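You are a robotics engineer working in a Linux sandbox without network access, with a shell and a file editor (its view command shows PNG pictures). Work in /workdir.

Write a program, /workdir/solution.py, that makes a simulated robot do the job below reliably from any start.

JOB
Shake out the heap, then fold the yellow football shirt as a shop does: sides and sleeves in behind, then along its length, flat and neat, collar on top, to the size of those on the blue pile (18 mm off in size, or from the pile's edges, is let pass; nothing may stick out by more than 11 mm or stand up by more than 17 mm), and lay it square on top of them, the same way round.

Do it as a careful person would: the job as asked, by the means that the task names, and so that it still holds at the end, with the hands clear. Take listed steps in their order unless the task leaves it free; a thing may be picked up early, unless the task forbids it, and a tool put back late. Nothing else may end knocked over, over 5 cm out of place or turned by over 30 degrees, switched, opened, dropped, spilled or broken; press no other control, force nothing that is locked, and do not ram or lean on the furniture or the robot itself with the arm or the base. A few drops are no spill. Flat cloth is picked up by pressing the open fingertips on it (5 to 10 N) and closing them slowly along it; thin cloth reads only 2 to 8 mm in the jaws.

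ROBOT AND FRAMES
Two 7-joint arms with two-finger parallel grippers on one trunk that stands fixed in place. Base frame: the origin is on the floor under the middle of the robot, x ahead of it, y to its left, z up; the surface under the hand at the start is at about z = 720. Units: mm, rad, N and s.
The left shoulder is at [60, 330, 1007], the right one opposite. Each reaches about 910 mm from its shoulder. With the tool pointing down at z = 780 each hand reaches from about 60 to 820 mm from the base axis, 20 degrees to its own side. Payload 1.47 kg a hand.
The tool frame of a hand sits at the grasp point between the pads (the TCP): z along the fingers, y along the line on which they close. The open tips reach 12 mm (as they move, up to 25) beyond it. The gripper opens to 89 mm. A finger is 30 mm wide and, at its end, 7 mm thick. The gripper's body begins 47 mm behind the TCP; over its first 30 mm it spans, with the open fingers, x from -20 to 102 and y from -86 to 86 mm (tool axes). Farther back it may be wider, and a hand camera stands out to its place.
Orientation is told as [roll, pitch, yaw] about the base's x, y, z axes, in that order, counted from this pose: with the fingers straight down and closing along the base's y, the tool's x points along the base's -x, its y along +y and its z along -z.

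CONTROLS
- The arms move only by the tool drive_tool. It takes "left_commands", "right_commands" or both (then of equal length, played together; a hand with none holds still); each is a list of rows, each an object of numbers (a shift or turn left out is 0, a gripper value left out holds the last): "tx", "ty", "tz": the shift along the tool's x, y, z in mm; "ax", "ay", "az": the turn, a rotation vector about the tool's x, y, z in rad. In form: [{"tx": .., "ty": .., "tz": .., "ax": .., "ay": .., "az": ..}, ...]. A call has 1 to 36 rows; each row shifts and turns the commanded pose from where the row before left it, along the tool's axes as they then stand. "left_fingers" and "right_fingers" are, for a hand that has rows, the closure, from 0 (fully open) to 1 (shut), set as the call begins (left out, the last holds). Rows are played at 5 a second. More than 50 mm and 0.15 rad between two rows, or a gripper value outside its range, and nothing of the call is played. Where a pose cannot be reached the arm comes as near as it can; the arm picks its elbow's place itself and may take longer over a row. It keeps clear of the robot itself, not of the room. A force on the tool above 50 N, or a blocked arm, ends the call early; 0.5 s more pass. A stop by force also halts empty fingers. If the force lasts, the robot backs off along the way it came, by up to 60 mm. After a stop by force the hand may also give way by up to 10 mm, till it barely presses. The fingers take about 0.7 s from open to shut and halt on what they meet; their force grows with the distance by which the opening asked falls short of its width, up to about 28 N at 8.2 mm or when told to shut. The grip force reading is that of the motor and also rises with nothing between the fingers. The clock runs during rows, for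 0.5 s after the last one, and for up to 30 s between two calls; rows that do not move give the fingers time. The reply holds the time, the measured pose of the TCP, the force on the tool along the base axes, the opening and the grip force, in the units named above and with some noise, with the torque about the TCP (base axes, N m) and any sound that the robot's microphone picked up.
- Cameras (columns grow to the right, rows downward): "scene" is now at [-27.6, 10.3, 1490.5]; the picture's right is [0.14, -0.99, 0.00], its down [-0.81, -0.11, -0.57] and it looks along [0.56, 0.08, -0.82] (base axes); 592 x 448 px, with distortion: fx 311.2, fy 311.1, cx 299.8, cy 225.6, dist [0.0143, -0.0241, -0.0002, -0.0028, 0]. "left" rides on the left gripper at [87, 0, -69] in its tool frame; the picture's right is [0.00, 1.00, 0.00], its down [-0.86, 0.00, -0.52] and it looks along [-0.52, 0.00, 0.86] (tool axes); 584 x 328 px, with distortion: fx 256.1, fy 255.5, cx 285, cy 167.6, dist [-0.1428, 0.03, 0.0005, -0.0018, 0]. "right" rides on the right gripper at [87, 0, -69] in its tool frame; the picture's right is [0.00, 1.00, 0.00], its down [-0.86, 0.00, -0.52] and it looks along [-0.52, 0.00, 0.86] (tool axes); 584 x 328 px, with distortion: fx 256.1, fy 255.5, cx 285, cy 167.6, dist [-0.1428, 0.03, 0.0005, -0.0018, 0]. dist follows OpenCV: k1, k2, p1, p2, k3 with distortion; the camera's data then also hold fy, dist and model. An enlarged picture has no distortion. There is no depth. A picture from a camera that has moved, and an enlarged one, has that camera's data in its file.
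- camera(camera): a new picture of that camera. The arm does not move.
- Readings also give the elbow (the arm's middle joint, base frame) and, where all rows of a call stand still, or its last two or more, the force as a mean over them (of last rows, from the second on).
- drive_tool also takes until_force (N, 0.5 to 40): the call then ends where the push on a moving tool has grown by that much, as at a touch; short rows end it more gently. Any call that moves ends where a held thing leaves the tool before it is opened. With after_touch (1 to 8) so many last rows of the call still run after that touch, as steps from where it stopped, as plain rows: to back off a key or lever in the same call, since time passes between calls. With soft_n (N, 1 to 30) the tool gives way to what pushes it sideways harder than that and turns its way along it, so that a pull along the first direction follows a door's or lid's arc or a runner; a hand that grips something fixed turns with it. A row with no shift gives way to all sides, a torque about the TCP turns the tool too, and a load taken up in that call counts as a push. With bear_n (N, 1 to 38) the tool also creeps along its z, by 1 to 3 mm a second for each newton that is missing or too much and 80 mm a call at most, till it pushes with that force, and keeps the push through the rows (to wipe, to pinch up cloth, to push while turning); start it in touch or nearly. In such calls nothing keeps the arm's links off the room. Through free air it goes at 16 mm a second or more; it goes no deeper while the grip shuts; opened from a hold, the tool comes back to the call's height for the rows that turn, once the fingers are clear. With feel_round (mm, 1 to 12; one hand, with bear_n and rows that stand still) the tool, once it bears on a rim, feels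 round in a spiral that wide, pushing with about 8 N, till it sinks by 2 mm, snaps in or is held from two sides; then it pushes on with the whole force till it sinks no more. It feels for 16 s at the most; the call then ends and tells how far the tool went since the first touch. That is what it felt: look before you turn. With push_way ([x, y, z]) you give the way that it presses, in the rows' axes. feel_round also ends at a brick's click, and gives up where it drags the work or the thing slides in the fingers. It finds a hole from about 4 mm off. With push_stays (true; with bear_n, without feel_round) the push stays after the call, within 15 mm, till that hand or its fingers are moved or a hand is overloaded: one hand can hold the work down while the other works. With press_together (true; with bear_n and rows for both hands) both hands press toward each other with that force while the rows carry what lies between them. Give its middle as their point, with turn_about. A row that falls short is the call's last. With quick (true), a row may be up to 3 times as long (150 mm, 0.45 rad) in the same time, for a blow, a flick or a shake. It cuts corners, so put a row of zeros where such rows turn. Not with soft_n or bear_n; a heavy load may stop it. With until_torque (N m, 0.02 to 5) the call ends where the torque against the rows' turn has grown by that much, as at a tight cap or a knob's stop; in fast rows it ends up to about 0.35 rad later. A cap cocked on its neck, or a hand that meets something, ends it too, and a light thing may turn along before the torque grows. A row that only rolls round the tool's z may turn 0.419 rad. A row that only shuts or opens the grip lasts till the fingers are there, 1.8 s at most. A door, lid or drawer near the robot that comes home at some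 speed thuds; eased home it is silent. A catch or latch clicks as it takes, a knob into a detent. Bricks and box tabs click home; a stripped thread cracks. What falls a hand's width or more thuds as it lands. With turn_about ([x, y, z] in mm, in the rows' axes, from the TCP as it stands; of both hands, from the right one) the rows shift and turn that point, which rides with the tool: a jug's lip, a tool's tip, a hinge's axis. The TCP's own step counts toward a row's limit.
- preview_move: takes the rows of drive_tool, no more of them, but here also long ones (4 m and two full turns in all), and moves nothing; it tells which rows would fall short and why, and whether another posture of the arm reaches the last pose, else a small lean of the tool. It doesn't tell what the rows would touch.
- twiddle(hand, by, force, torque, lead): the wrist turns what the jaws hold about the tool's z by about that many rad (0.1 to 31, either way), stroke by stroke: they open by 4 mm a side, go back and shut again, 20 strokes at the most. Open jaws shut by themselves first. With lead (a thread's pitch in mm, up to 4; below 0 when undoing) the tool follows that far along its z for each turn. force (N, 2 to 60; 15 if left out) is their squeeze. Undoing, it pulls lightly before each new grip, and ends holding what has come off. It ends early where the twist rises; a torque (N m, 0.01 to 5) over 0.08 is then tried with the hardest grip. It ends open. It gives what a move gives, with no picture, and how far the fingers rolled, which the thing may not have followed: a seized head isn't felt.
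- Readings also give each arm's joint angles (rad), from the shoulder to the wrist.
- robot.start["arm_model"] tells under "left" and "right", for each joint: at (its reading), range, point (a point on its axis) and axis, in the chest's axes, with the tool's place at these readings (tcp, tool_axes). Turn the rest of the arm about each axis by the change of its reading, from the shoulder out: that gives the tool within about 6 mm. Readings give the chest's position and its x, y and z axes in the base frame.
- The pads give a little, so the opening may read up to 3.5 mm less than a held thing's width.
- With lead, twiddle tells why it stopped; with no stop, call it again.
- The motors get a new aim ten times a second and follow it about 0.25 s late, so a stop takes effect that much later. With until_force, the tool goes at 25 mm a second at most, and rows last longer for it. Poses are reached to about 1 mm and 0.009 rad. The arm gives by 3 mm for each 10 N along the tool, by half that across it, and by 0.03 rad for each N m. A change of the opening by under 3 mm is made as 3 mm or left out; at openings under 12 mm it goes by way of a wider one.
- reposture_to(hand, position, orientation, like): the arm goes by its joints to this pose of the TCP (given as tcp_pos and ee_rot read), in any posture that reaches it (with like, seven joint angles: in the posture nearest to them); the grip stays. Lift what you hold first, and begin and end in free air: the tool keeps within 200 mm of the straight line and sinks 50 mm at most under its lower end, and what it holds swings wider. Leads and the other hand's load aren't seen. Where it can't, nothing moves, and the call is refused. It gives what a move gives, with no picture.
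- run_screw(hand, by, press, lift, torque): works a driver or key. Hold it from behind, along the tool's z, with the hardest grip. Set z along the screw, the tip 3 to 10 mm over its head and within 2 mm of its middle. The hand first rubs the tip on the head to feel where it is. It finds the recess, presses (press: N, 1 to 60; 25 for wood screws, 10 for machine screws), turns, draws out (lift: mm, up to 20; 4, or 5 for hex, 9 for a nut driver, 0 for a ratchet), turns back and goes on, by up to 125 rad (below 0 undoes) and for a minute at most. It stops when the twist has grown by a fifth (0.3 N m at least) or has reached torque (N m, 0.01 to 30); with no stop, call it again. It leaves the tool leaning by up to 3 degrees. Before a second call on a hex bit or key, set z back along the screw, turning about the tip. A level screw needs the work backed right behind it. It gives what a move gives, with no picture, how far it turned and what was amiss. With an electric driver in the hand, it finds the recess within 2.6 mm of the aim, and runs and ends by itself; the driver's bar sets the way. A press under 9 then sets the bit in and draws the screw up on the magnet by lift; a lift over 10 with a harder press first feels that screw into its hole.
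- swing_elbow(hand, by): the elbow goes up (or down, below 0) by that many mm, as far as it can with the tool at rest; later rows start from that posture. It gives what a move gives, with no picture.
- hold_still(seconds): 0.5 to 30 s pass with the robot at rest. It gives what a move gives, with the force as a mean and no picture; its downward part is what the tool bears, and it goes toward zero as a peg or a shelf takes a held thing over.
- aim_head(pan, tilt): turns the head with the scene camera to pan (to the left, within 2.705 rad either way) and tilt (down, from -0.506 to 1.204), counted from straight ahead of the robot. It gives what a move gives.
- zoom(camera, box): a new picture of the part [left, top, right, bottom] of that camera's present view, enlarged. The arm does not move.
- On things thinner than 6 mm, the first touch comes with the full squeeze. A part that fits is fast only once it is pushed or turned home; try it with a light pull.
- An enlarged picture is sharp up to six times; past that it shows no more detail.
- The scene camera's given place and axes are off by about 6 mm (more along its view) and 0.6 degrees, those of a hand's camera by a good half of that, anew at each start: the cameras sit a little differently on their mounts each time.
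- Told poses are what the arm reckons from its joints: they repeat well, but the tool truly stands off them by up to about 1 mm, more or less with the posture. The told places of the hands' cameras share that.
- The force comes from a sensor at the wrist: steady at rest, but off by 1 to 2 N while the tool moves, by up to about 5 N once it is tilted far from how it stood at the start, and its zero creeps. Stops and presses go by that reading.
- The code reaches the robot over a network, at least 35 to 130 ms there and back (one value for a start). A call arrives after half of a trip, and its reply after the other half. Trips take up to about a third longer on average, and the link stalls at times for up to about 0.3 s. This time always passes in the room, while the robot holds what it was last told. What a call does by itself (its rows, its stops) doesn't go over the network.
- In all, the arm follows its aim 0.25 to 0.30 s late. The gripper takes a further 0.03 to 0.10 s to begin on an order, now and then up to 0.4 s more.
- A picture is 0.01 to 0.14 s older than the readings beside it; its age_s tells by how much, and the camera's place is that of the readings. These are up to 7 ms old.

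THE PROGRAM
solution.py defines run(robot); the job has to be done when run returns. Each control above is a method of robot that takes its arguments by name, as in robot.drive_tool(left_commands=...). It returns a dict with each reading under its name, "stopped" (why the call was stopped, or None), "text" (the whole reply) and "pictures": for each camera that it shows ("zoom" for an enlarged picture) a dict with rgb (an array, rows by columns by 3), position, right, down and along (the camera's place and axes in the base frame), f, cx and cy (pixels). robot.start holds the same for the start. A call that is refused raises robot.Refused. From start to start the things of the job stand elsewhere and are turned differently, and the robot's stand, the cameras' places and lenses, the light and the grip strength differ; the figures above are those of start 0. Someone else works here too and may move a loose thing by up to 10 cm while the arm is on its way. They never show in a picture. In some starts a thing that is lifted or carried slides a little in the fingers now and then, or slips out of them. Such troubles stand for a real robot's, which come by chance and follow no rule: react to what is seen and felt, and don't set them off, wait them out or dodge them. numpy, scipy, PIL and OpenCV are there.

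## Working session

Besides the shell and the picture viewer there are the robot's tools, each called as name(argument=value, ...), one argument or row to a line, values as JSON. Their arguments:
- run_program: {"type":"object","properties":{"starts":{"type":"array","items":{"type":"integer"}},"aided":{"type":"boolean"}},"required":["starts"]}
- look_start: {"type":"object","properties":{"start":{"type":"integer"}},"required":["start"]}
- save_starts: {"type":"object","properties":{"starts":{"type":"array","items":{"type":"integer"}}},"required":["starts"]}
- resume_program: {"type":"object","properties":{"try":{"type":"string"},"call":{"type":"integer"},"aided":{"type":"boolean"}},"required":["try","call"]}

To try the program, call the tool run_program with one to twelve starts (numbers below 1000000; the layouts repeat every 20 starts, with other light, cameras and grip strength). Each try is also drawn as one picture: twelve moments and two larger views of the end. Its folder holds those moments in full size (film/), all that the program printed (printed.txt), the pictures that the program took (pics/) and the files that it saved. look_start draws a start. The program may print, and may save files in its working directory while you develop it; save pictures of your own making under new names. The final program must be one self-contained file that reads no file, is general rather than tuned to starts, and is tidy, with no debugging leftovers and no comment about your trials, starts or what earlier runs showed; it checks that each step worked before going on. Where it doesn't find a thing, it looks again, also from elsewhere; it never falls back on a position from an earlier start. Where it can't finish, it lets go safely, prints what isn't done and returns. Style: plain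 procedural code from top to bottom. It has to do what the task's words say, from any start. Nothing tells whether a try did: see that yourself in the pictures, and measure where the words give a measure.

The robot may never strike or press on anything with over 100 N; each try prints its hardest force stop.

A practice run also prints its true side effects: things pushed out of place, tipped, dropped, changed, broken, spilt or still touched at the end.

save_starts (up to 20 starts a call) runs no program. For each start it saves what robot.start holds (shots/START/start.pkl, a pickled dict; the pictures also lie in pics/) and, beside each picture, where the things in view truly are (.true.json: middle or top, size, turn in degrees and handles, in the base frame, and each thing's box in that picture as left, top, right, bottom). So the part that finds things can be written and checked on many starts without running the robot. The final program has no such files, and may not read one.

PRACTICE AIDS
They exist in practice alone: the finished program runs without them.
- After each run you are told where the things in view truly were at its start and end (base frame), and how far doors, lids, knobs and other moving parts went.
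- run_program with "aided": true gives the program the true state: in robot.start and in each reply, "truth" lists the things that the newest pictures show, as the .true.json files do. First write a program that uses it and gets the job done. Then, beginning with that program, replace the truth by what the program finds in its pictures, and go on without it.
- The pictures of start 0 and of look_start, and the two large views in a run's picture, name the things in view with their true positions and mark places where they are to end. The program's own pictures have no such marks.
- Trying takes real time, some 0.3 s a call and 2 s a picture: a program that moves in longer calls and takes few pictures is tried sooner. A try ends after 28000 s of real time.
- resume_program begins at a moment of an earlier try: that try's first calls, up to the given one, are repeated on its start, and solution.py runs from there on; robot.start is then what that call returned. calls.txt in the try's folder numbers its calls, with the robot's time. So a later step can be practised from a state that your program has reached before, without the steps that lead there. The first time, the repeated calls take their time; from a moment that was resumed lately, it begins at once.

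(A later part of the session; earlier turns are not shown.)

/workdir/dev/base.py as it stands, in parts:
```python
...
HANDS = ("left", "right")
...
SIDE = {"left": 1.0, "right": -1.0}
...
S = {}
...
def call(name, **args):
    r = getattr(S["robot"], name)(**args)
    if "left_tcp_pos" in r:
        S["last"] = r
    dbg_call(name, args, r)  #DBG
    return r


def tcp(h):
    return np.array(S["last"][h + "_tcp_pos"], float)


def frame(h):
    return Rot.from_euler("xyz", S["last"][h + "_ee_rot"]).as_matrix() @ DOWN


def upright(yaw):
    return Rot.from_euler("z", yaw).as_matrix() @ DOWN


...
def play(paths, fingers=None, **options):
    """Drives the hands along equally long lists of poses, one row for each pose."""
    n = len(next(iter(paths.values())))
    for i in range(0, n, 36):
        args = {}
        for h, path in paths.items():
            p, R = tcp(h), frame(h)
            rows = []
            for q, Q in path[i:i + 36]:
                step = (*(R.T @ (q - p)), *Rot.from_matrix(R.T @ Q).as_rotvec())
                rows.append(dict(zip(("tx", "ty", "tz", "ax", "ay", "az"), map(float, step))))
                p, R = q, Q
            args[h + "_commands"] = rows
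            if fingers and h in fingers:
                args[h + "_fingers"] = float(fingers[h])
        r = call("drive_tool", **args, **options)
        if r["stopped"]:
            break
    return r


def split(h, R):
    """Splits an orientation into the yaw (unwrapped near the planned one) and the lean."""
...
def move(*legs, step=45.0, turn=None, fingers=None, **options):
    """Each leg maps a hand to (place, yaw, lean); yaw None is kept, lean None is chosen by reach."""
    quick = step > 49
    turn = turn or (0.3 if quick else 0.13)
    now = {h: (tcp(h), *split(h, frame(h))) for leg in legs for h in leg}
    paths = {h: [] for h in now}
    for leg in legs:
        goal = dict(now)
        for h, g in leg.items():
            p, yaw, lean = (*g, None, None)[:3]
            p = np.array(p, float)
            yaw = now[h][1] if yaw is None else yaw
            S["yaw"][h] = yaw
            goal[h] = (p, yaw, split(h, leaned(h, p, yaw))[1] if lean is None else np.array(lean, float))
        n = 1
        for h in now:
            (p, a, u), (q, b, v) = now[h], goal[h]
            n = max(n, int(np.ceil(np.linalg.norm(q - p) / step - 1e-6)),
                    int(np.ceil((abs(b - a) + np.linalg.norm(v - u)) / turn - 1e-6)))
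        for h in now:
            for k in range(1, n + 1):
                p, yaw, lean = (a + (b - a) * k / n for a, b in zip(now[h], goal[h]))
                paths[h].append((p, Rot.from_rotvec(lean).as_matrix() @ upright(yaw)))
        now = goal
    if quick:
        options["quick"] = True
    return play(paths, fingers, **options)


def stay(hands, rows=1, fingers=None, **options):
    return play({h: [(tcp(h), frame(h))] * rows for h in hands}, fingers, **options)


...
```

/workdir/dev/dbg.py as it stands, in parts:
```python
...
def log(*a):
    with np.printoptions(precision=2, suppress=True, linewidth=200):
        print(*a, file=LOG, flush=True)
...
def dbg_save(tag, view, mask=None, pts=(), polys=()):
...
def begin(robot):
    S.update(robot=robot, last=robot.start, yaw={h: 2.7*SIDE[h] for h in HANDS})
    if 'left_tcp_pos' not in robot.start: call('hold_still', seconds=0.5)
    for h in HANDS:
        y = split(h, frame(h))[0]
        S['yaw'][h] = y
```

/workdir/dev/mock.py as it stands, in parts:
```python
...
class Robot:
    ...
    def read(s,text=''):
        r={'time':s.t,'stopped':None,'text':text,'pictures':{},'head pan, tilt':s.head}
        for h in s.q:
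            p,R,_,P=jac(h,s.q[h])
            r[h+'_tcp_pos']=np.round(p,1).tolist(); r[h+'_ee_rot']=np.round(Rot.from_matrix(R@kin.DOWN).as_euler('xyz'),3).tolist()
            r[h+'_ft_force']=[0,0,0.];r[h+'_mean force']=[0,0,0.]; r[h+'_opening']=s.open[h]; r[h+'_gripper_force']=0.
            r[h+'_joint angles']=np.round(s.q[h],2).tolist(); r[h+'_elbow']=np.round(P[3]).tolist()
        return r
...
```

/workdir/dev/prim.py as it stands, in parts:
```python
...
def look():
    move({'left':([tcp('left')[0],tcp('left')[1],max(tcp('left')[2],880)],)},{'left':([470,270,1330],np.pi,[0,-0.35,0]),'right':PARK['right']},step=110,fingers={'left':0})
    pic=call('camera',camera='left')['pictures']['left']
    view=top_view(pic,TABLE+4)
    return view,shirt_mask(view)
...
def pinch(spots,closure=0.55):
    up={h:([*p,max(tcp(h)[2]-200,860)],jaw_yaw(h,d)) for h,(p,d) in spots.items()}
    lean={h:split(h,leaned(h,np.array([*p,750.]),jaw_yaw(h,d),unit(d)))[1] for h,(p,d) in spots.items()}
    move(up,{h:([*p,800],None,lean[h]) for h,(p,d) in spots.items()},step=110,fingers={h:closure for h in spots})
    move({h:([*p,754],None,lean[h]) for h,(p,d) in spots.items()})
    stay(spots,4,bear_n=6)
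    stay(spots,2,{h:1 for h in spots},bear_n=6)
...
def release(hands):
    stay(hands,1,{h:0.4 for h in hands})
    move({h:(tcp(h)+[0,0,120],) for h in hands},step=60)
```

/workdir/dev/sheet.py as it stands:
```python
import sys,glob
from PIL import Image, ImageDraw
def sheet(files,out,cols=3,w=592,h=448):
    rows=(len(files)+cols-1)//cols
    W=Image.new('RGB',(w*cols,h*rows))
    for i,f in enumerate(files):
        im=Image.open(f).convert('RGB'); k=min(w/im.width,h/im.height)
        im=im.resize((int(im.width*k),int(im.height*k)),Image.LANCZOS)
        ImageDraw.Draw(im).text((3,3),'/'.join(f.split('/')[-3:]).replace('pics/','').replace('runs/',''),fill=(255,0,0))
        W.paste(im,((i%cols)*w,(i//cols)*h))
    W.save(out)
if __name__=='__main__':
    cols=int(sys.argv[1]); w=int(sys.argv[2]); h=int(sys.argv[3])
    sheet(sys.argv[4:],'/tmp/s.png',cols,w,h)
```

```bash
cd /workdir/runs; ls; d=$(ls -d 007*); grep -v "^  *[lr] " $d/log.txt | cut -c1-190; ls $d $d/pics; head -3 $d/calls.txt
```

```text
002_start1
003_start0
004_start0
004_start1
004_start3
004_start5
005_start0
005_start1
005_start11
005_start2
005_start3
005_start4
005_start5
005_start6
006_start0
006_start1
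006_start11
006_start2
006_start3
006_start4
006_start5
006_start6
007_start0
  #1 t=80.2 r=304 drive_tool {'right_commands': 8, 'right_fingers': 0.6, 'left_commands': 8, 'left_fingers': 0.6, 'quick': True} 
  #2 t=81.5 r=308 drive_tool {'right_commands': 2, 'left_commands': 2} 
  #3 t=82.9 r=313 drive_tool {'right_commands': 4, 'left_commands': 4, 'bear_n': 6} 
  #4 t=88.8 r=347 drive_tool {'right_commands': 2, 'right_fingers': 1.0, 'left_commands': 2, 'left_fingers': 1.0, 'bear_n': 6} 
yaws {'left': np.float64(3.407192807200836), 'right': np.float64(-1.5689969999967497)} -0.6702843382008689
  #5 t=92.2 r=365 drive_tool {'left_commands': 10, 'right_commands': 10, 'quick': True} 
  #6 t=93.9 r=371 drive_tool {'left_commands': 1, 'right_commands': 1} 
w 455.56338746655223 0.8999999999999999
  #7 t=94.8 r=375 drive_tool {'left_commands': 1, 'right_commands': 1} 
w 470.56338746655223 1.5
  #8 t=95.7 r=378 drive_tool {'left_commands': 1, 'right_commands': 1} 
w 485.56338746655223 2.3
  #9 t=96.6 r=381 drive_tool {'left_commands': 1, 'right_commands': 1} 
w 500.56338746655223 4.2
  #10 t=97.8 r=384 aim_head {'pan': 0.36, 'tilt': 0.75} 
  #11 camera {'camera': 'scene'}
        truth [[501.0, 12.0, 847.0], [501.0, 330.0, 840.0], [522.0, 457.0, 1204.0], [502.0, -61.0, 1196.0]] neck [443.0, 211.0, 1141.0] open 0.18 top 1214.0
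{'left': np.float64(3.4081853071795862), 'right': np.float64(-1.5732312636542374)}
  #12 t=100.9 r=398 drive_tool {'left_commands': 11, 'right_commands': 11, 'quick': True} 
  #13 t=105.3 r=417 drive_tool {'left_commands': 15, 'right_commands': 15} 
  #14 t=107.4 r=425 drive_tool {'left_commands': 1, 'left_fingers': 0.4, 'right_commands': 1, 'right_fingers': 0.4} 
  #15 t=108.6 r=428 drive_tool {'left_commands': 2, 'right_commands': 2, 'quick': True} 
        TEXT ['right hand out of reach, approached as far as the arm can: row 2 (row 2: the arm would meet the other arm; short by 59.0 mm and 0.157 rad)']
  #16 t=110.5 r=429 drive_tool {'right_commands': 6} 
  #17 t=112.9 r=431 drive_tool {'left_commands': 7, 'left_fingers': 0.0, 'right_commands': 7, 'quick': True} 
  #18 camera {'camera': 'left'}
        truth [[315.0, -2.0, 725.0], [646.0, -7.0, 732.0], [778.0, 338.0, 741.0], [262.0, 364.0, 726.0]] neck [515.0, 380.0, 722.0] open 0.83 top 755.0
saved 1 flat
  #19 zoom {'camera': 'left', 'box': [130, 20, 440, 260]}
        truth [[315.0, -2.0, 725.0], [646.0, -7.0, 732.0], [778.0, 338.0, 741.0], [262.0, 364.0, 726.0]] neck [515.0, 380.0, 722.0] open 0.83 top 755.0
007_start0:
calls.txt
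film
film.png
log.txt
m01_flat.png
pics
printed.txt
solution.py
v01_flat.png

007_start0/pics:
064_scene.json
064_scene.png
073_left.json
073_left.png
074_zoom.json
074_zoom.png
1 3.4 s drive_tool
2 3.5 s camera
3 7.3 s drive_tool
```

```bash
cd /workdir/runs; python3 ../dev/sheet.py 2 760 450 007_start0/pics/064_scene.png 007_start0/m01_flat.png 007_start0/pics/074_zoom.png 007_start0/film/10*; tail -3 007_start0/calls.txt
```

```text
54 112.9 s drive_tool
55 113.0 s camera
56 113.6 s zoom
```

View /tmp/s.png

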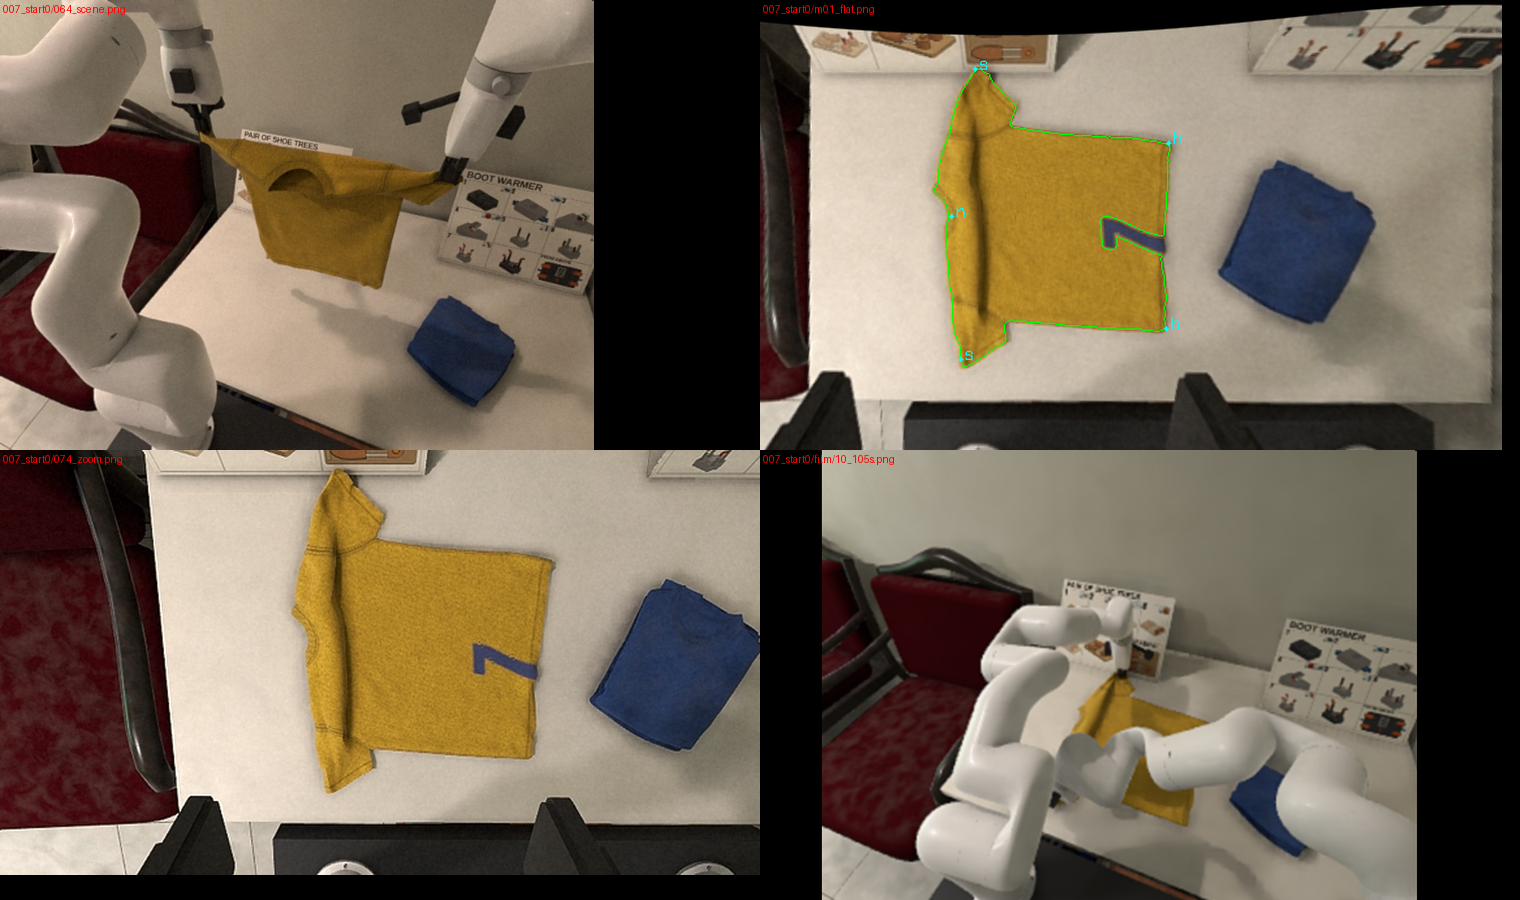

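```bash
cd /workdir/runs; for d in 006_start* 007*; do echo -n "$d: "; grep -A2 "fingers': 1.0.*bear" $d/log.txt | grep "^  *[lr] " | sed 's/^ *\([lr]\) \[[^,]*,[^,]*, \([^]]*\)\].* o \([0-9.]*\) .*/\1 z\2 o\3/' | tr '\n' ';'; echo; done; sed -n 1,12p 007_start0/log.txt | cut -c1-120
cd ../dev; cat > e5.py <<'E'
def run(robot):
    begin(robot)
    B=np.array([272.,352]); D=np.array([322.,8])
    pinch({'right':(D,np.array([1.,0])),'left':(B,np.array([1.0,0.0]))},0.65)
    w=370
    def P(x,z,a=0.0,y=170):
        d=np.array([-np.sin(a),np.cos(a),0])*w/2
        return {h:(np.array([x,y,z])+SIDE[h]*d,SIDE[h]*np.pi/2+a) for h in HANDS}
    move({h:(tcp(h)+[30,0,100],) for h in HANDS},P(480,1290),step=60)
    move(P(480,1200),P(480,1200),P(480,1290),P(480,1290),P(480,1200),P(480,1200),P(480,1290),step=100)
    call('aim_head',pan=0.3,tilt=0.75)
    call('camera',camera='scene')
    a=0.25
    move(P(690,1290,a),P(690,1230,a),P(330,800,a),P(300,765,a),step=45)
    release(HANDS)
    view,mask=look(); dbg_save('flat',view,mask)
    call('zoom',camera='left',box=[130,20,440,260])
E
cat base.py dbg.py prim.py e5.py > ../solution.py; python3 mock.py 0 ../runs/006_start0/v04*
```

```text
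006_start0: l z750.4 o4.1;l z748.4 o4.3;l z748.6 o4.3;r z748.8 o3.2;
006_start1: l z749.7 o4.4;l z746.9 o3.6;l z747.1 o2.3;r z749.1 o4.0;
006_start11: l z750.4 o4.1;l z750.5 o3.6;l z748.8 o4.8;r z748.8 o3.6;
006_start2: l z750.5 o4.3;l z751.2 o4.0;l z750.2 o5.3;r z748.0 o4.0;
006_start3: l z751.5 o4.6;l z747.8 o4.9;l z747.0 o3.4;r z748.6 o4.2;
006_start4: l z749.0 o4.5;l z749.3 o4.8;l z748.4 o4.5;r z752.7 o4.0;
006_start5: l z750.6 o4.0;l z750.3 o7.2;l z750.1 o4.8;r z748.7 o4.8;
006_start6: l z753.1 o4.8;l z750.6 o4.8;l z750.9 o3.6;r z750.3 o4.8;
007_start0: l z748.5 o3.2;r z747.1 o4.3;
  #1 t=80.2 r=304 drive_tool {'right_commands': 8, 'right_fingers': 0.6, 'left_commands': 8, 'left_fingers': 0.6, 'quick
        l [723.5, 512.7, 802.3] [-0.003, 0.005, -2.876] F [0.6, 0.0, 2.3] o 36.0 q [-0.215, 0.963, -0.093, 1.072, 0.08, 
        r [441.4, 154.5, 798.8] [0.002, -0.003, -1.569] F [-0.4, 0.2, -0.1] o 36.0 q [0.571, 0.735, 0.426, 1.553, -0.356
  #2 t=81.5 r=308 drive_tool {'right_commands': 2, 'left_commands': 2} 
        l [722.5, 511.5, 749.5] [0.0, -0.012, -2.877] F [0.0, 0.1, 0.9] o 36.0 q [-0.22, 1.054, -0.086, 1.059, 0.087, 1.
        r [442.0, 154.2, 754.0] [-0.005, 0.0, -1.569] F [-0.3, -0.1, -0.1] o 36.0 q [0.583, 0.815, 0.403, 1.555, -0.382,
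  #3 t=82.9 r=313 drive_tool {'right_commands': 4, 'left_commands': 4, 'bear_n': 6} 
        l [723.1, 512.0, 748.0] [0.003, -0.01, -2.876] F [-0.8, -0.2, 5.6] o 36.0 q [-0.222, 1.059, -0.084, 1.052, 0.089
        r [443.5, 155.3, 746.5] [0.0, 0.004, -1.571] F [-0.3, -0.7, 4.7] o 36.0 q [0.588, 0.829, 0.394, 1.553, -0.389, 0
  #4 t=88.8 r=347 drive_tool {'right_commands': 2, 'right_fingers': 1.0, 'left_commands': 2, 'left_fingers': 1.0, 'bear_
        l [724.2, 511.0, 748.5] [0.005, -0.003, -2.876] F [0.6, -0.7, 5.9] o 3.2 q [-0.222, 1.052, -0.082, 1.066, 0.089,
        r [444.1, 155.7, 747.1] [0.004, 0.005, -1.569] F [1.3, -0.2, 5.8] o 4.3 q [0.588, 0.829, 0.394, 1.555, -0.391, 0
call 5  left FAST joint 0.69 at [287. 352. 804.]
done 14 calls 20 s
```

```bash
cd /workdir/dev; python3 - <<'E'
s=open('base.py').read()
s=s.replace('''def upright(yaw):''','''def aim(h):
    """The pose that the hand was last told to take, as far as it is known."""
    p, R = S["aim"].get(h, (tcp(h), frame(h)))
    return (p, R) if np.linalg.norm(p - tcp(h)) < 12 else (tcp(h), frame(h))


def upright(yaw):''')
s=s.replace('''            p, R = tcp(h), frame(h)
            rows = []''','''            p, R = aim(h)
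            rows = []''')
s=s.replace('''        if r["stopped"]:
            break''','''        for h, path in paths.items():
            S["aim"][h] = path[i:i + 36][-1]
            if r["stopped"] or "bear_n" in options or "out of reach" in r["text"]:
                del S["aim"][h]
        if r["stopped"]:
            break''')
s=s.replace("now = {h: (tcp(h), *split(h, frame(h)))","now = {h: (aim(h)[0], *split(h, aim(h)[1]))")
s=s.replace("[(tcp(h), frame(h))] * rows","[aim(h)] * rows")
open('base.py','w').write(s)
s=open('dbg.py').read()
s=s.replace("last=robot.start,","last=robot.start, aim={},")
open('dbg.py','w').write(s)
s=open('prim.py').read()
s=s.replace("[*p,754]","[*p,751]").replace("stay(spots,4,bear_n=6)","stay(spots,3,bear_n=6)")
open('prim.py','w').write(s)
s=open('e5.py').read()
s=s.replace("a=0.25\n    move(P(690,1290,a),P(690,1230,a),P(330,800,a),P(300,765,a),step=45)","a=-0.25\n    move(P(260,1290,a,150),P(260,1230,a,150),P(660,800,a,150),P(695,760,a,150),step=45)")
s=s.replace("    begin(robot)\n","""    begin(robot)
    if hasattr(robot,'preview_move'):
      for x,y in ((300,330),(280,330),(260,330),(240,330),(220,330),(240,400)):
        p,R=aim('left'); rows=[]
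        for q,Q in ((np.array([400,y,900.]),upright(np.pi/2)),(np.array([x,y,800.]),upright(np.pi/2)),(np.array([x,y,747.]),upright(np.pi/2))):
            rows.append(dict(zip(("tx", "ty", "tz", "ax", "ay", "az"), map(float, (*(R.T @ (q - p)), *Rot.from_matrix(R.T @ Q).as_rotvec()))))); p,R=q,Q
        log(x,y,robot.preview_move(left_commands=rows)['text'][:300])
""")
open('e5.py','w').write(s)
E
cat base.py dbg.py prim.py e5.py > ../solution.py; python3 mock.py 0 ../runs/006_start0/v04*
```

```text
call 5  left FAST joint 0.75 at [287. 352. 801.]
done 14 calls 21 s
```

resume_program(
  try="007_start0",
  call=54,
  aided=true,
)

```text
start 0: the program ran to its end; ended at 145 s after 20 calls; force stops 0; side effects: none; picture: runs/008_start0/film.png
truly, at the start (base frame, mm): yellow football shirt middle [451.0, 50.0, 755.0], its own corners (two of the hem, then the upper outer ends) [[532.0, 45.0, 722.0], [456.0, 27.0, 721.0], [434.0, 148.0, 721.0], [512.0, -23.0, 723.0]], the middle of its top edge [360.0, 103.0, 721.0], 17% lying open; folded blue shirt middle [477.0, -218.0, 751.0], turned -115.0 degrees; folded blue shirt middle [471.0, -220.0, 730.0], turned -118.0 degrees
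truly, at the end (base frame, mm): yellow football shirt middle [537.0, 201.0, 726.0], its own corners (two of the hem, then the upper outer ends) [[724.0, -37.0, 729.0], [385.0, -39.0, 724.0], [289.0, 249.0, 721.0], [745.0, 353.0, 739.0]], the middle of its top edge [509.0, 396.0, 722.0], 87% lying open; folded blue shirt middle [477.0, -218.0, 751.0], turned -115.0 degrees; folded blue shirt middle [471.0, -220.0, 730.0], turned -118.0 degrees
```

```bash
cd /workdir/runs; d=$(ls -d 008*); cut -c1-190 $d/log.txt | head -24; tail -5 $d/log.txt| cut -c1-190; python3 ../dev/sheet.py 2 760 450 $d/pics/*_scene.png $d/m01_flat.png $d/pics/*_zoom.png $d/film/09*
```

```text
300 330 every row is in reach
280 330 every row is in reach
260 330 every row is in reach
240 330 every row is in reach
220 330 left hand would fall short: row 3 (row 3: joint 2, 4 at its end (1 is at the shoulder); short by 54.0 mm and 0.0 rad; another posture of the arm reaches the last pose)
240 400 every row is in reach
  #1 t=116.4 r=158 drive_tool {'right_commands': 10, 'right_fingers': 0.65, 'left_commands': 10, 'left_fingers': 0.65, 'quick': True} 
        l [273.5, 351.7, 799.7] [-0.003, 0.527, 1.56] F [0.2, -1.1, -0.9] o 31.2 q [0.408, -0.616, -1.112, 2.974, -0.141, 0.775, -2.0] e [-58.9, 433.2, 1259.9]
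        r [321.6, 7.8, 800.4] [0.0, -0.005, -1.567] F [-0.2, -0.3, -0.3] o 31.6 q [0.478, 0.171, 0.428, 2.395, -0.131, 0.6, -0.564] e [136.0, -265.9, 1288.1]
  #2 t=117.7 r=161 drive_tool {'right_commands': 2, 'left_commands': 2} 
        l [275.0, 352.9, 751.2] [-0.005, 0.52, 1.566] F [0.5, -1.6, 3.7] o 31.2 q [0.775, -0.433, -1.461, 2.978, -0.016, 0.529, -2.166] e [12.0, 450.0, 1274.9]
        r [321.0, 7.4, 751.5] [0.0, -0.005, -1.567] F [0.0, 0.0, -0.3] o 31.6 q [0.517, 0.309, 0.372, 2.402, -0.255, 0.468, -0.475] e [168.9, -246.1, 1271.0]
  #3 t=119.0 r=167 drive_tool {'right_commands': 3, 'left_commands': 3, 'bear_n': 6} 
        l [275.3, 352.6, 751.0] [-0.003, 0.518, 1.567] F [-1.0, -0.4, 8.5] o 31.6 q [0.782, -0.429, -1.463, 2.978, -0.012, 0.525, -2.164] e [14.1, 449.0, 1276.0]
        r [322.9, 8.1, 746.8] [0.007, -0.004, -1.569] F [0.2, -1.2, 6.4] o 32.1 q [0.527, 0.325, 0.356, 2.398, -0.276, 0.45, -0.456] e [171.9, -243.8, 1269.0]
  #4 t=124.8 r=194 drive_tool {'right_commands': 2, 'right_fingers': 1.0, 'left_commands': 2, 'left_fingers': 1.0, 'bear_n': 6} 
        l [275.5, 351.9, 750.9] [-0.004, 0.524, 1.567] F [-0.9, -0.8, 9.1] o 3.6 q [0.789, -0.433, -1.471, 2.976, -0.009, 0.525, -2.166] e [14.0, 450.1, 1274.8]
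        r [323.0, 8.4, 747.2] [0.005, -0.003, -1.571] F [0.5, -0.8, 5.2] o 3.2 q [0.525, 0.325, 0.36, 2.395, -0.272, 0.456, -0.459] e [171.9, -243.8, 1269.0]
  #5 t=128.4 r=210 drive_tool {'left_commands': 10, 'right_commands': 10, 'quick': True} 
        l [478.6, 353.1, 1287.8] [-0.1, -0.011, 1.571] F [0.0, -1.0, -0.5] o 3.6 q [0.452, -0.012, -0.496, 1.108, -0.014, 1.944, -1.62] e [109.1, 334.0, 1301.0]
        r [480.8, -15.5, 1284.8] [0.288, 0.213, -1.539] F [-0.1, 0.9, -1.0] o 2.8 q [0.333, 0.086, 0.342, 1.124, -0.035, 1.581, -0.909] e [124.9, -289.0, 1295.1]
  #6 t=130.5 r=219 drive_tool {'left_commands': 7, 'right_commands': 7, 'quick': True} 
        l [479.1, 353.7, 1286.5] [-0.101, -0.007, 1.571] F [1.0, -0.6, -1.9] o 3.6 q [0.415, -0.019, -0.457, 1.119, -0.012, 1.937, -1.618] e [108.0, 334.1, 1301.1]
        r [481.7, -14.4, 1282.8] [0.279, 0.21, -1.541] F [1.3, 1.7, -2.2] o 2.8 q [0.325, 0.094, 0.354, 1.115, -0.038, 1.59, -0.908] e [127.3, -287.9, 1294.0]
  #13 camera {'camera': 'left'}
        truth [[724.0, -37.0, 729.0], [385.0, -39.0, 724.0], [289.0, 249.0, 721.0], [745.0, 353.0, 739.0]] neck [509.0, 396.0, 722.0] open 0.87 top 749.0
saved 1 flat
  #14 zoom {'camera': 'left', 'box': [130, 20, 440, 260]}
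        truth [[724.0, -37.0, 729.0], [385.0, -39.0, 724.0], [289.0, 249.0, 721.0], [745.0, 353.0, 739.0]] neck [509.0, 396.0, 722.0] open 0.87 top 749.0
```

View /tmp/s.png

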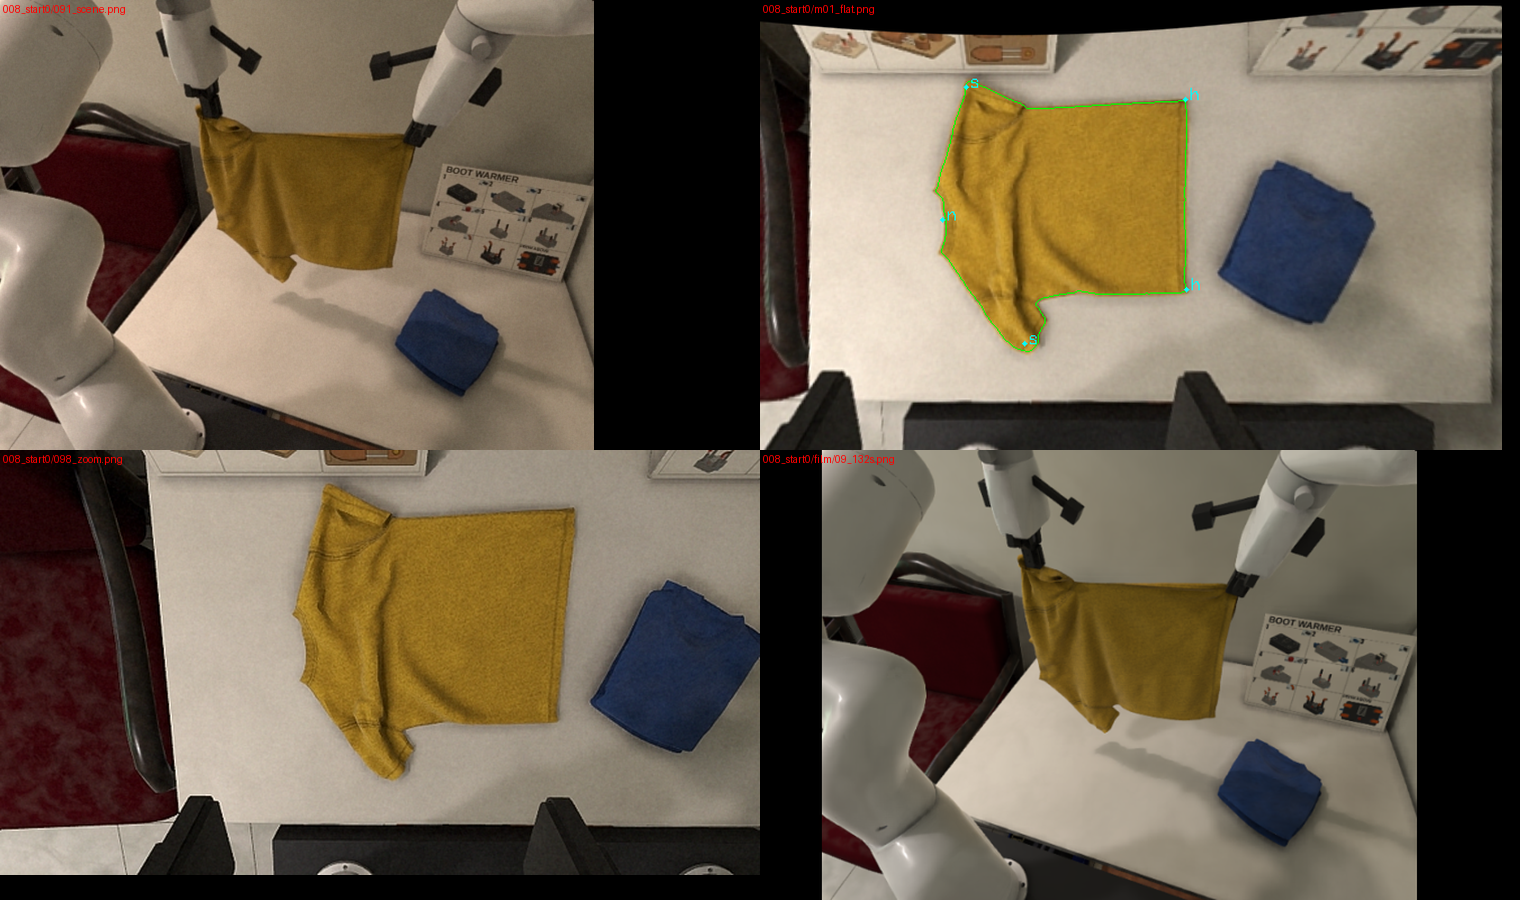

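```bash
cd /workdir/dev; ls -la; cat base.py; echo ------; cat dbg.py; echo ------; cat prim.py
```

```text
total 64
drwxr-xr-x 2 agent agent 4096 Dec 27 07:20 .
drwxr-xr-x 7 agent agent 4096 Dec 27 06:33 ..
-rw-r--r-- 1 agent agent 6194 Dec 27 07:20 base.py
-rw-r--r-- 1 agent agent 2769 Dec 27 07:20 dbg.py
-rw-r--r-- 1 agent agent  945 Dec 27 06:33 e1.py
-rw-r--r-- 1 agent agent 1391 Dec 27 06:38 e2.py
-rw-r--r-- 1 agent agent 2588 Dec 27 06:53 e3.py
-rw-r--r-- 1 agent agent 1646 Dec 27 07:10 e4.py
-rw-r--r-- 1 agent agent 1313 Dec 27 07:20 e5.py
-rw-r--r-- 1 agent agent 1476 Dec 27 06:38 kin.py
-rw-r--r-- 1 agent agent 5770 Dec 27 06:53 mock.py
-rw-r--r-- 1 agent agent 1404 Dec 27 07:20 prim.py
-rw-r--r-- 1 agent agent  659 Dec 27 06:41 sheet.py
-rw-r--r-- 1 agent agent 1596 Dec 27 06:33 util.py
import cv2
import numpy as np
from scipy import ndimage
from scipy.spatial.transform import Rotation as Rot

HANDS = ("left", "right")
SHOULDER = {"left": np.array([60.0, 330.0, 1007.0]), "right": np.array([60.0, -330.0, 1007.0])}
DOWN = np.diag([-1.0, 1.0, -1.0])
SIDE = {"left": 1.0, "right": -1.0}
TABLE = 720.0
S = {}


def unit(v):
    v = np.asarray(v, float)
    return v / max(np.linalg.norm(v), 1e-9)


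def call(name, **args):
    r = getattr(S["robot"], name)(**args)
    if "left_tcp_pos" in r:
        S["last"] = r
    dbg_call(name, args, r)  #DBG
    return r


def tcp(h):
    return np.array(S["last"][h + "_tcp_pos"], float)


def frame(h):
    return Rot.from_euler("xyz", S["last"][h + "_ee_rot"]).as_matrix() @ DOWN


def aim(h):
    """The pose that the hand was last told to take, as far as it is known."""
    p, R = S["aim"].get(h, (tcp(h), frame(h)))
    return (p, R) if np.linalg.norm(p - tcp(h)) < 12 else (tcp(h), frame(h))


def upright(yaw):
    return Rot.from_euler("z", yaw).as_matrix() @ DOWN


def wrist_reach(h, p, R):
    """Distance from the shoulder to the wrist joint with the tool at this pose."""
    z = R[:, 2]
    v = p - 247.0 * z - SHOULDER[h]
    along = v @ z
    return np.hypot(along, np.linalg.norm(v - along * z) - 76.0)


def leaned(h, p, yaw, axis=None):
    """The tool pointing down, leaning outward just as far as the arm needs to reach p."""
    out = unit((p - SHOULDER[h]) * [1, 1, 0])
    hinge = np.array([out[1], -out[0], 0.0])
    if axis is not None:
        hinge = np.array([axis[0], axis[1], 0.0]) * (1 if axis @ hinge[:2] >= 0 else -1)
    angles = np.arange(0, 1.6, 0.02) * (1 if wrist_reach(h, p, upright(yaw)) > 400 else -0.5)
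    poses = Rot.from_rotvec(np.outer(angles, hinge)).as_matrix() @ upright(yaw)
    excess = np.array([max(abs(wrist_reach(h, p, R) - 400) - 215, 0) for R in poses])
    return poses[np.argmin(excess)]


def play(paths, fingers=None, **options):
    """Drives the hands along equally long lists of poses, one row for each pose."""
    n = len(next(iter(paths.values())))
    for i in range(0, n, 36):
        args = {}
        for h, path in paths.items():
            p, R = aim(h)
            rows = []
            for q, Q in path[i:i + 36]:
                step = (*(R.T @ (q - p)), *Rot.from_matrix(R.T @ Q).as_rotvec())
                rows.append(dict(zip(("tx", "ty", "tz", "ax", "ay", "az"), map(float, step))))
                p, R = q, Q
            args[h + "_commands"] = rows
            if fingers and h in fingers:
                args[h + "_fingers"] = float(fingers[h])
        r = call("drive_tool", **args, **options)
        for h, path in paths.items():
            S["aim"][h] = path[i:i + 36][-1]
            if r["stopped"] or "bear_n" in options or "out of reach" in r["text"]:
                del S["aim"][h]
        if r["stopped"]:
            break
    return r


def split(h, R):
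    """Splits an orientation into the yaw (unwrapped near the planned one) and the lean."""
    z = R[:, 2]
    hinge = np.cross([0, 0, -1.0], z)
    lean = unit(hinge) * np.arctan2(np.linalg.norm(hinge), -z[2])
    flat = Rot.from_rotvec(-lean).as_matrix() @ R @ DOWN
    yaw = np.arctan2(flat[1, 0], flat[0, 0])
    return S["yaw"][h] + (yaw - S["yaw"][h] + np.pi) % (2 * np.pi) - np.pi, lean


def move(*legs, step=45.0, turn=None, fingers=None, **options):
    """Each leg maps a hand to (place, yaw, lean); yaw None is kept, lean None is chosen by reach."""
    quick = step > 49
    turn = turn or (0.3 if quick else 0.13)
    now = {h: (aim(h)[0], *split(h, aim(h)[1])) for leg in legs for h in leg}
    paths = {h: [] for h in now}
    for leg in legs:
        goal = dict(now)
        for h, g in leg.items():
            p, yaw, lean = (*g, None, None)[:3]
            p = np.array(p, float)
            yaw = now[h][1] if yaw is None else yaw
            S["yaw"][h] = yaw
            goal[h] = (p, yaw, split(h, leaned(h, p, yaw))[1] if lean is None else np.array(lean, float))
        n = 1
        for h in now:
            (p, a, u), (q, b, v) = now[h], goal[h]
            n = max(n, int(np.ceil(np.linalg.norm(q - p) / step - 1e-6)),
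                    int(np.ceil((abs(b - a) + np.linalg.norm(v - u)) / turn - 1e-6)))
        for h in now:
            for k in range(1, n + 1):
                p, yaw, lean = (a + (b - a) * k / n for a, b in zip(now[h], goal[h]))
                paths[h].append((p, Rot.from_rotvec(lean).as_matrix() @ upright(yaw)))
        now = goal
    if quick:
        options["quick"] = True
    return play(paths, fingers, **options)


def stay(hands, rows=1, fingers=None, **options):
    return play({h: [aim(h)] * rows for h in hands}, fingers, **options)


def project(pic, points):
    d = np.asarray(points, float) - pic["position"]
    z = np.maximum(d @ pic["along"], 1.0)
    x, y = np.clip(d @ pic["right"] / z, -2, 2), np.clip(d @ pic["down"] / z, -2, 2)
    if pic.get("dist") is not None:
        k1, k2, p1, p2, k3 = pic["dist"]
        r2 = x * x + y * y
        k = 1 + r2 * (k1 + r2 * (k2 + r2 * k3))
        x, y = x * k + 2 * p1 * x * y + p2 * (r2 + 2 * x * x), y * k + p1 * (r2 + 2 * y * y) + 2 * p2 * x * y
    return np.stack([pic["f"] * x + pic["cx"], pic.get("fy", pic["f"]) * y + pic["cy"]], -1)


CELL, X_TOP, Y_TOP, ROWS, COLS = 2.0, 900.0, 720.0, 400, 660


def to_table(rc):
    return np.array([X_TOP, Y_TOP]) - CELL * np.asarray(rc, float)


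def to_cell(xy):
    return (np.array([X_TOP, Y_TOP]) - np.asarray(xy, float)) / CELL


GRID = to_table(np.stack(np.mgrid[:ROWS, :COLS], -1))


def top_view(pic, z):
    uv = project(pic, np.dstack([GRID, np.full((ROWS, COLS), z)])).astype(np.float32)
    return cv2.remap(pic["rgb"], uv[..., 0], uv[..., 1], cv2.INTER_LINEAR)


def yellow(rgb):
    r, g, b = cv2.split(cv2.GaussianBlur(rgb, (0, 0), 0.8).astype(np.float32))
    return (b < 0.52 * g) & (g > 0.58 * r) & (g < 1.1 * r) & (r > 25)


def largest(mask):
    labels, n = ndimage.label(mask)
    if n == 0:
        return mask
    return labels == 1 + np.argmax(np.bincount(labels.ravel())[1:])


def shirt_mask(view):
    return ndimage.binary_fill_holes(largest(ndimage.binary_opening(yellow(view))))

------
import time, json
from PIL import Image
T0 = time.time()
LOG = open('log.txt', 'w')
def log(*a):
    with np.printoptions(precision=2, suppress=True, linewidth=200):
        print(*a, file=LOG, flush=True)
def dbg_call(name, args, r):
    S['n'] = S.get('n', 0) + 1
    if 'left_tcp_pos' not in r:
        log('  #%d' % S['n'], name, args); 
    else:
        a = {k: (len(v) if 'commands' in k else v) for k, v in args.items()}
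        log('  #%d t=%.1f r=%.0f' % (S['n'], r['time'], time.time() - T0), name, a, 'STOP ' + r['stopped'][:110] if r['stopped'] else '')
        for h in HANDS:
            if h + '_commands' in args or args.get('hand') == h:
                log('       ', h[0], r[h + '_tcp_pos'], r[h + '_ee_rot'], 'F', r[h + '_ft_force'], 'o', r[h + '_opening'], 'q', r[h + '_joint angles'], 'e', r[h + '_elbow'])
        extra = [l for l in r['text'].split('\n') if not l.startswith(('time', 'left_', 'right_', 'chest', 'head', 'left joints', 'right joints', 'taken', 'stopped'))]
        if extra: log('        TEXT', extra)
        if 'out of reach' in r['text'] or 'blocked' in (r['stopped'] or ''): print('call', S['n'], extra, r['stopped']); S['bad'] = S.get('bad', 0) + 1
        if S.get('bad', 0) > 3: raise RuntimeError('too many')
    for t in r.get('truth', []) or []:
        if 'yellow' in t['name'] and name in ('camera', 'zoom'):
            S['truth'] = t
            log('        truth', t['own_corners'], 'neck', t['neck'], 'open', t['lies_open'], 'top', t['top_z'])
def dbg_save(tag, view, mask=None, pts=(), polys=()):
    S['k'] = S.get('k', 0) + 1
    Image.fromarray(view).save('v%02d_%s.png' % (S['k'], tag))
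    im = np.ascontiguousarray(view.copy())
    if mask is not None:
        cs, _ = cv2.findContours(mask.astype(np.uint8), cv2.RETR_EXTERNAL, cv2.CHAIN_APPROX_NONE)
        cv2.drawContours(im, cs, -1, (0, 255, 0), 1)
    for poly in polys:
        cv2.polylines(im, [np.round(to_cell(np.array(poly)[:, :2])[:, ::-1]).astype(np.int32)], True, (255, 0, 255), 1)
    for p in pts:
        r, c = to_cell(p[:2]); cv2.drawMarker(im, (int(c), int(r)), (255, 0, 0), cv2.MARKER_CROSS, 10, 2)
    if 'truth' in S:
        for nm, p in zip(('h', 'h', 's', 's', 'n'), S['truth']['own_corners'] + [S['truth']['neck']]):
            r, c = to_cell(p[:2]); cv2.circle(im, (int(c), int(r)), 2, (0, 255, 255), -1); cv2.putText(im, nm, (int(c) + 3, int(r)), 0, 0.5, (0, 255, 255), 1)
    Image.fromarray(im).save('m%02d_%s.png' % (S['k'], tag))
    log('saved', S['k'], tag)
def begin(robot):
    S.update(robot=robot, last=robot.start, aim={}, yaw={h: 2.7*SIDE[h] for h in HANDS})
    if 'left_tcp_pos' not in robot.start: call('hold_still', seconds=0.5)
    for h in HANDS:
        y = split(h, frame(h))[0]
        S['yaw'][h] = y
------
PARK={'left':([300,560,1100],-1.57),'right':([380,-230,1080],-1.57)}
def look():
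    move({'left':([tcp('left')[0],tcp('left')[1],max(tcp('left')[2],880)],)},{'left':([470,270,1330],np.pi,[0,-0.35,0]),'right':PARK['right']},step=110,fingers={'left':0})
    pic=call('camera',camera='left')['pictures']['left']
    view=top_view(pic,TABLE+4)
    return view,shirt_mask(view)
def jaw_yaw(h,d):
    yaw=np.arctan2(d[1],d[0])-np.pi/2
    return SIDE[h]*((SIDE[h]*yaw-0.5)%np.pi+0.5)
def pinch(spots,closure=0.55):
    up={h:([*p,max(tcp(h)[2]-200,860)],jaw_yaw(h,d)) for h,(p,d) in spots.items()}
    lean={h:split(h,leaned(h,np.array([*p,750.]),jaw_yaw(h,d),unit(d)))[1] for h,(p,d) in spots.items()}
    move(up,{h:([*p,800],None,lean[h]) for h,(p,d) in spots.items()},step=110,fingers={h:closure for h in spots})
    move({h:([*p,751],None,lean[h]) for h,(p,d) in spots.items()})
    stay(spots,3,bear_n=6)
    stay(spots,2,{h:1 for h in spots},bear_n=6)
def tip(mask,d):
    P=GRID[mask]; k=P@d
    t=P[k>k.max()-3].mean(0)
    near=P[np.linalg.norm(P-t,axis=1)<50]
    inward=unit(near.mean(0)-t)
    return t,inward
def lay(h):
    p=tcp(h)
    move({h:([p[0],p[1],900],)},{h:([450,90,1250],)},{h:([450,90,1420],)},step=90)
    move({h:([450,90,1330],)},{h:([450,560,790],)},step=60)
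def release(hands):
    stay(hands,1,{h:0.4 for h in hands})
    move({h:(tcp(h)+[0,0,120],) for h in hands},step=60)
```

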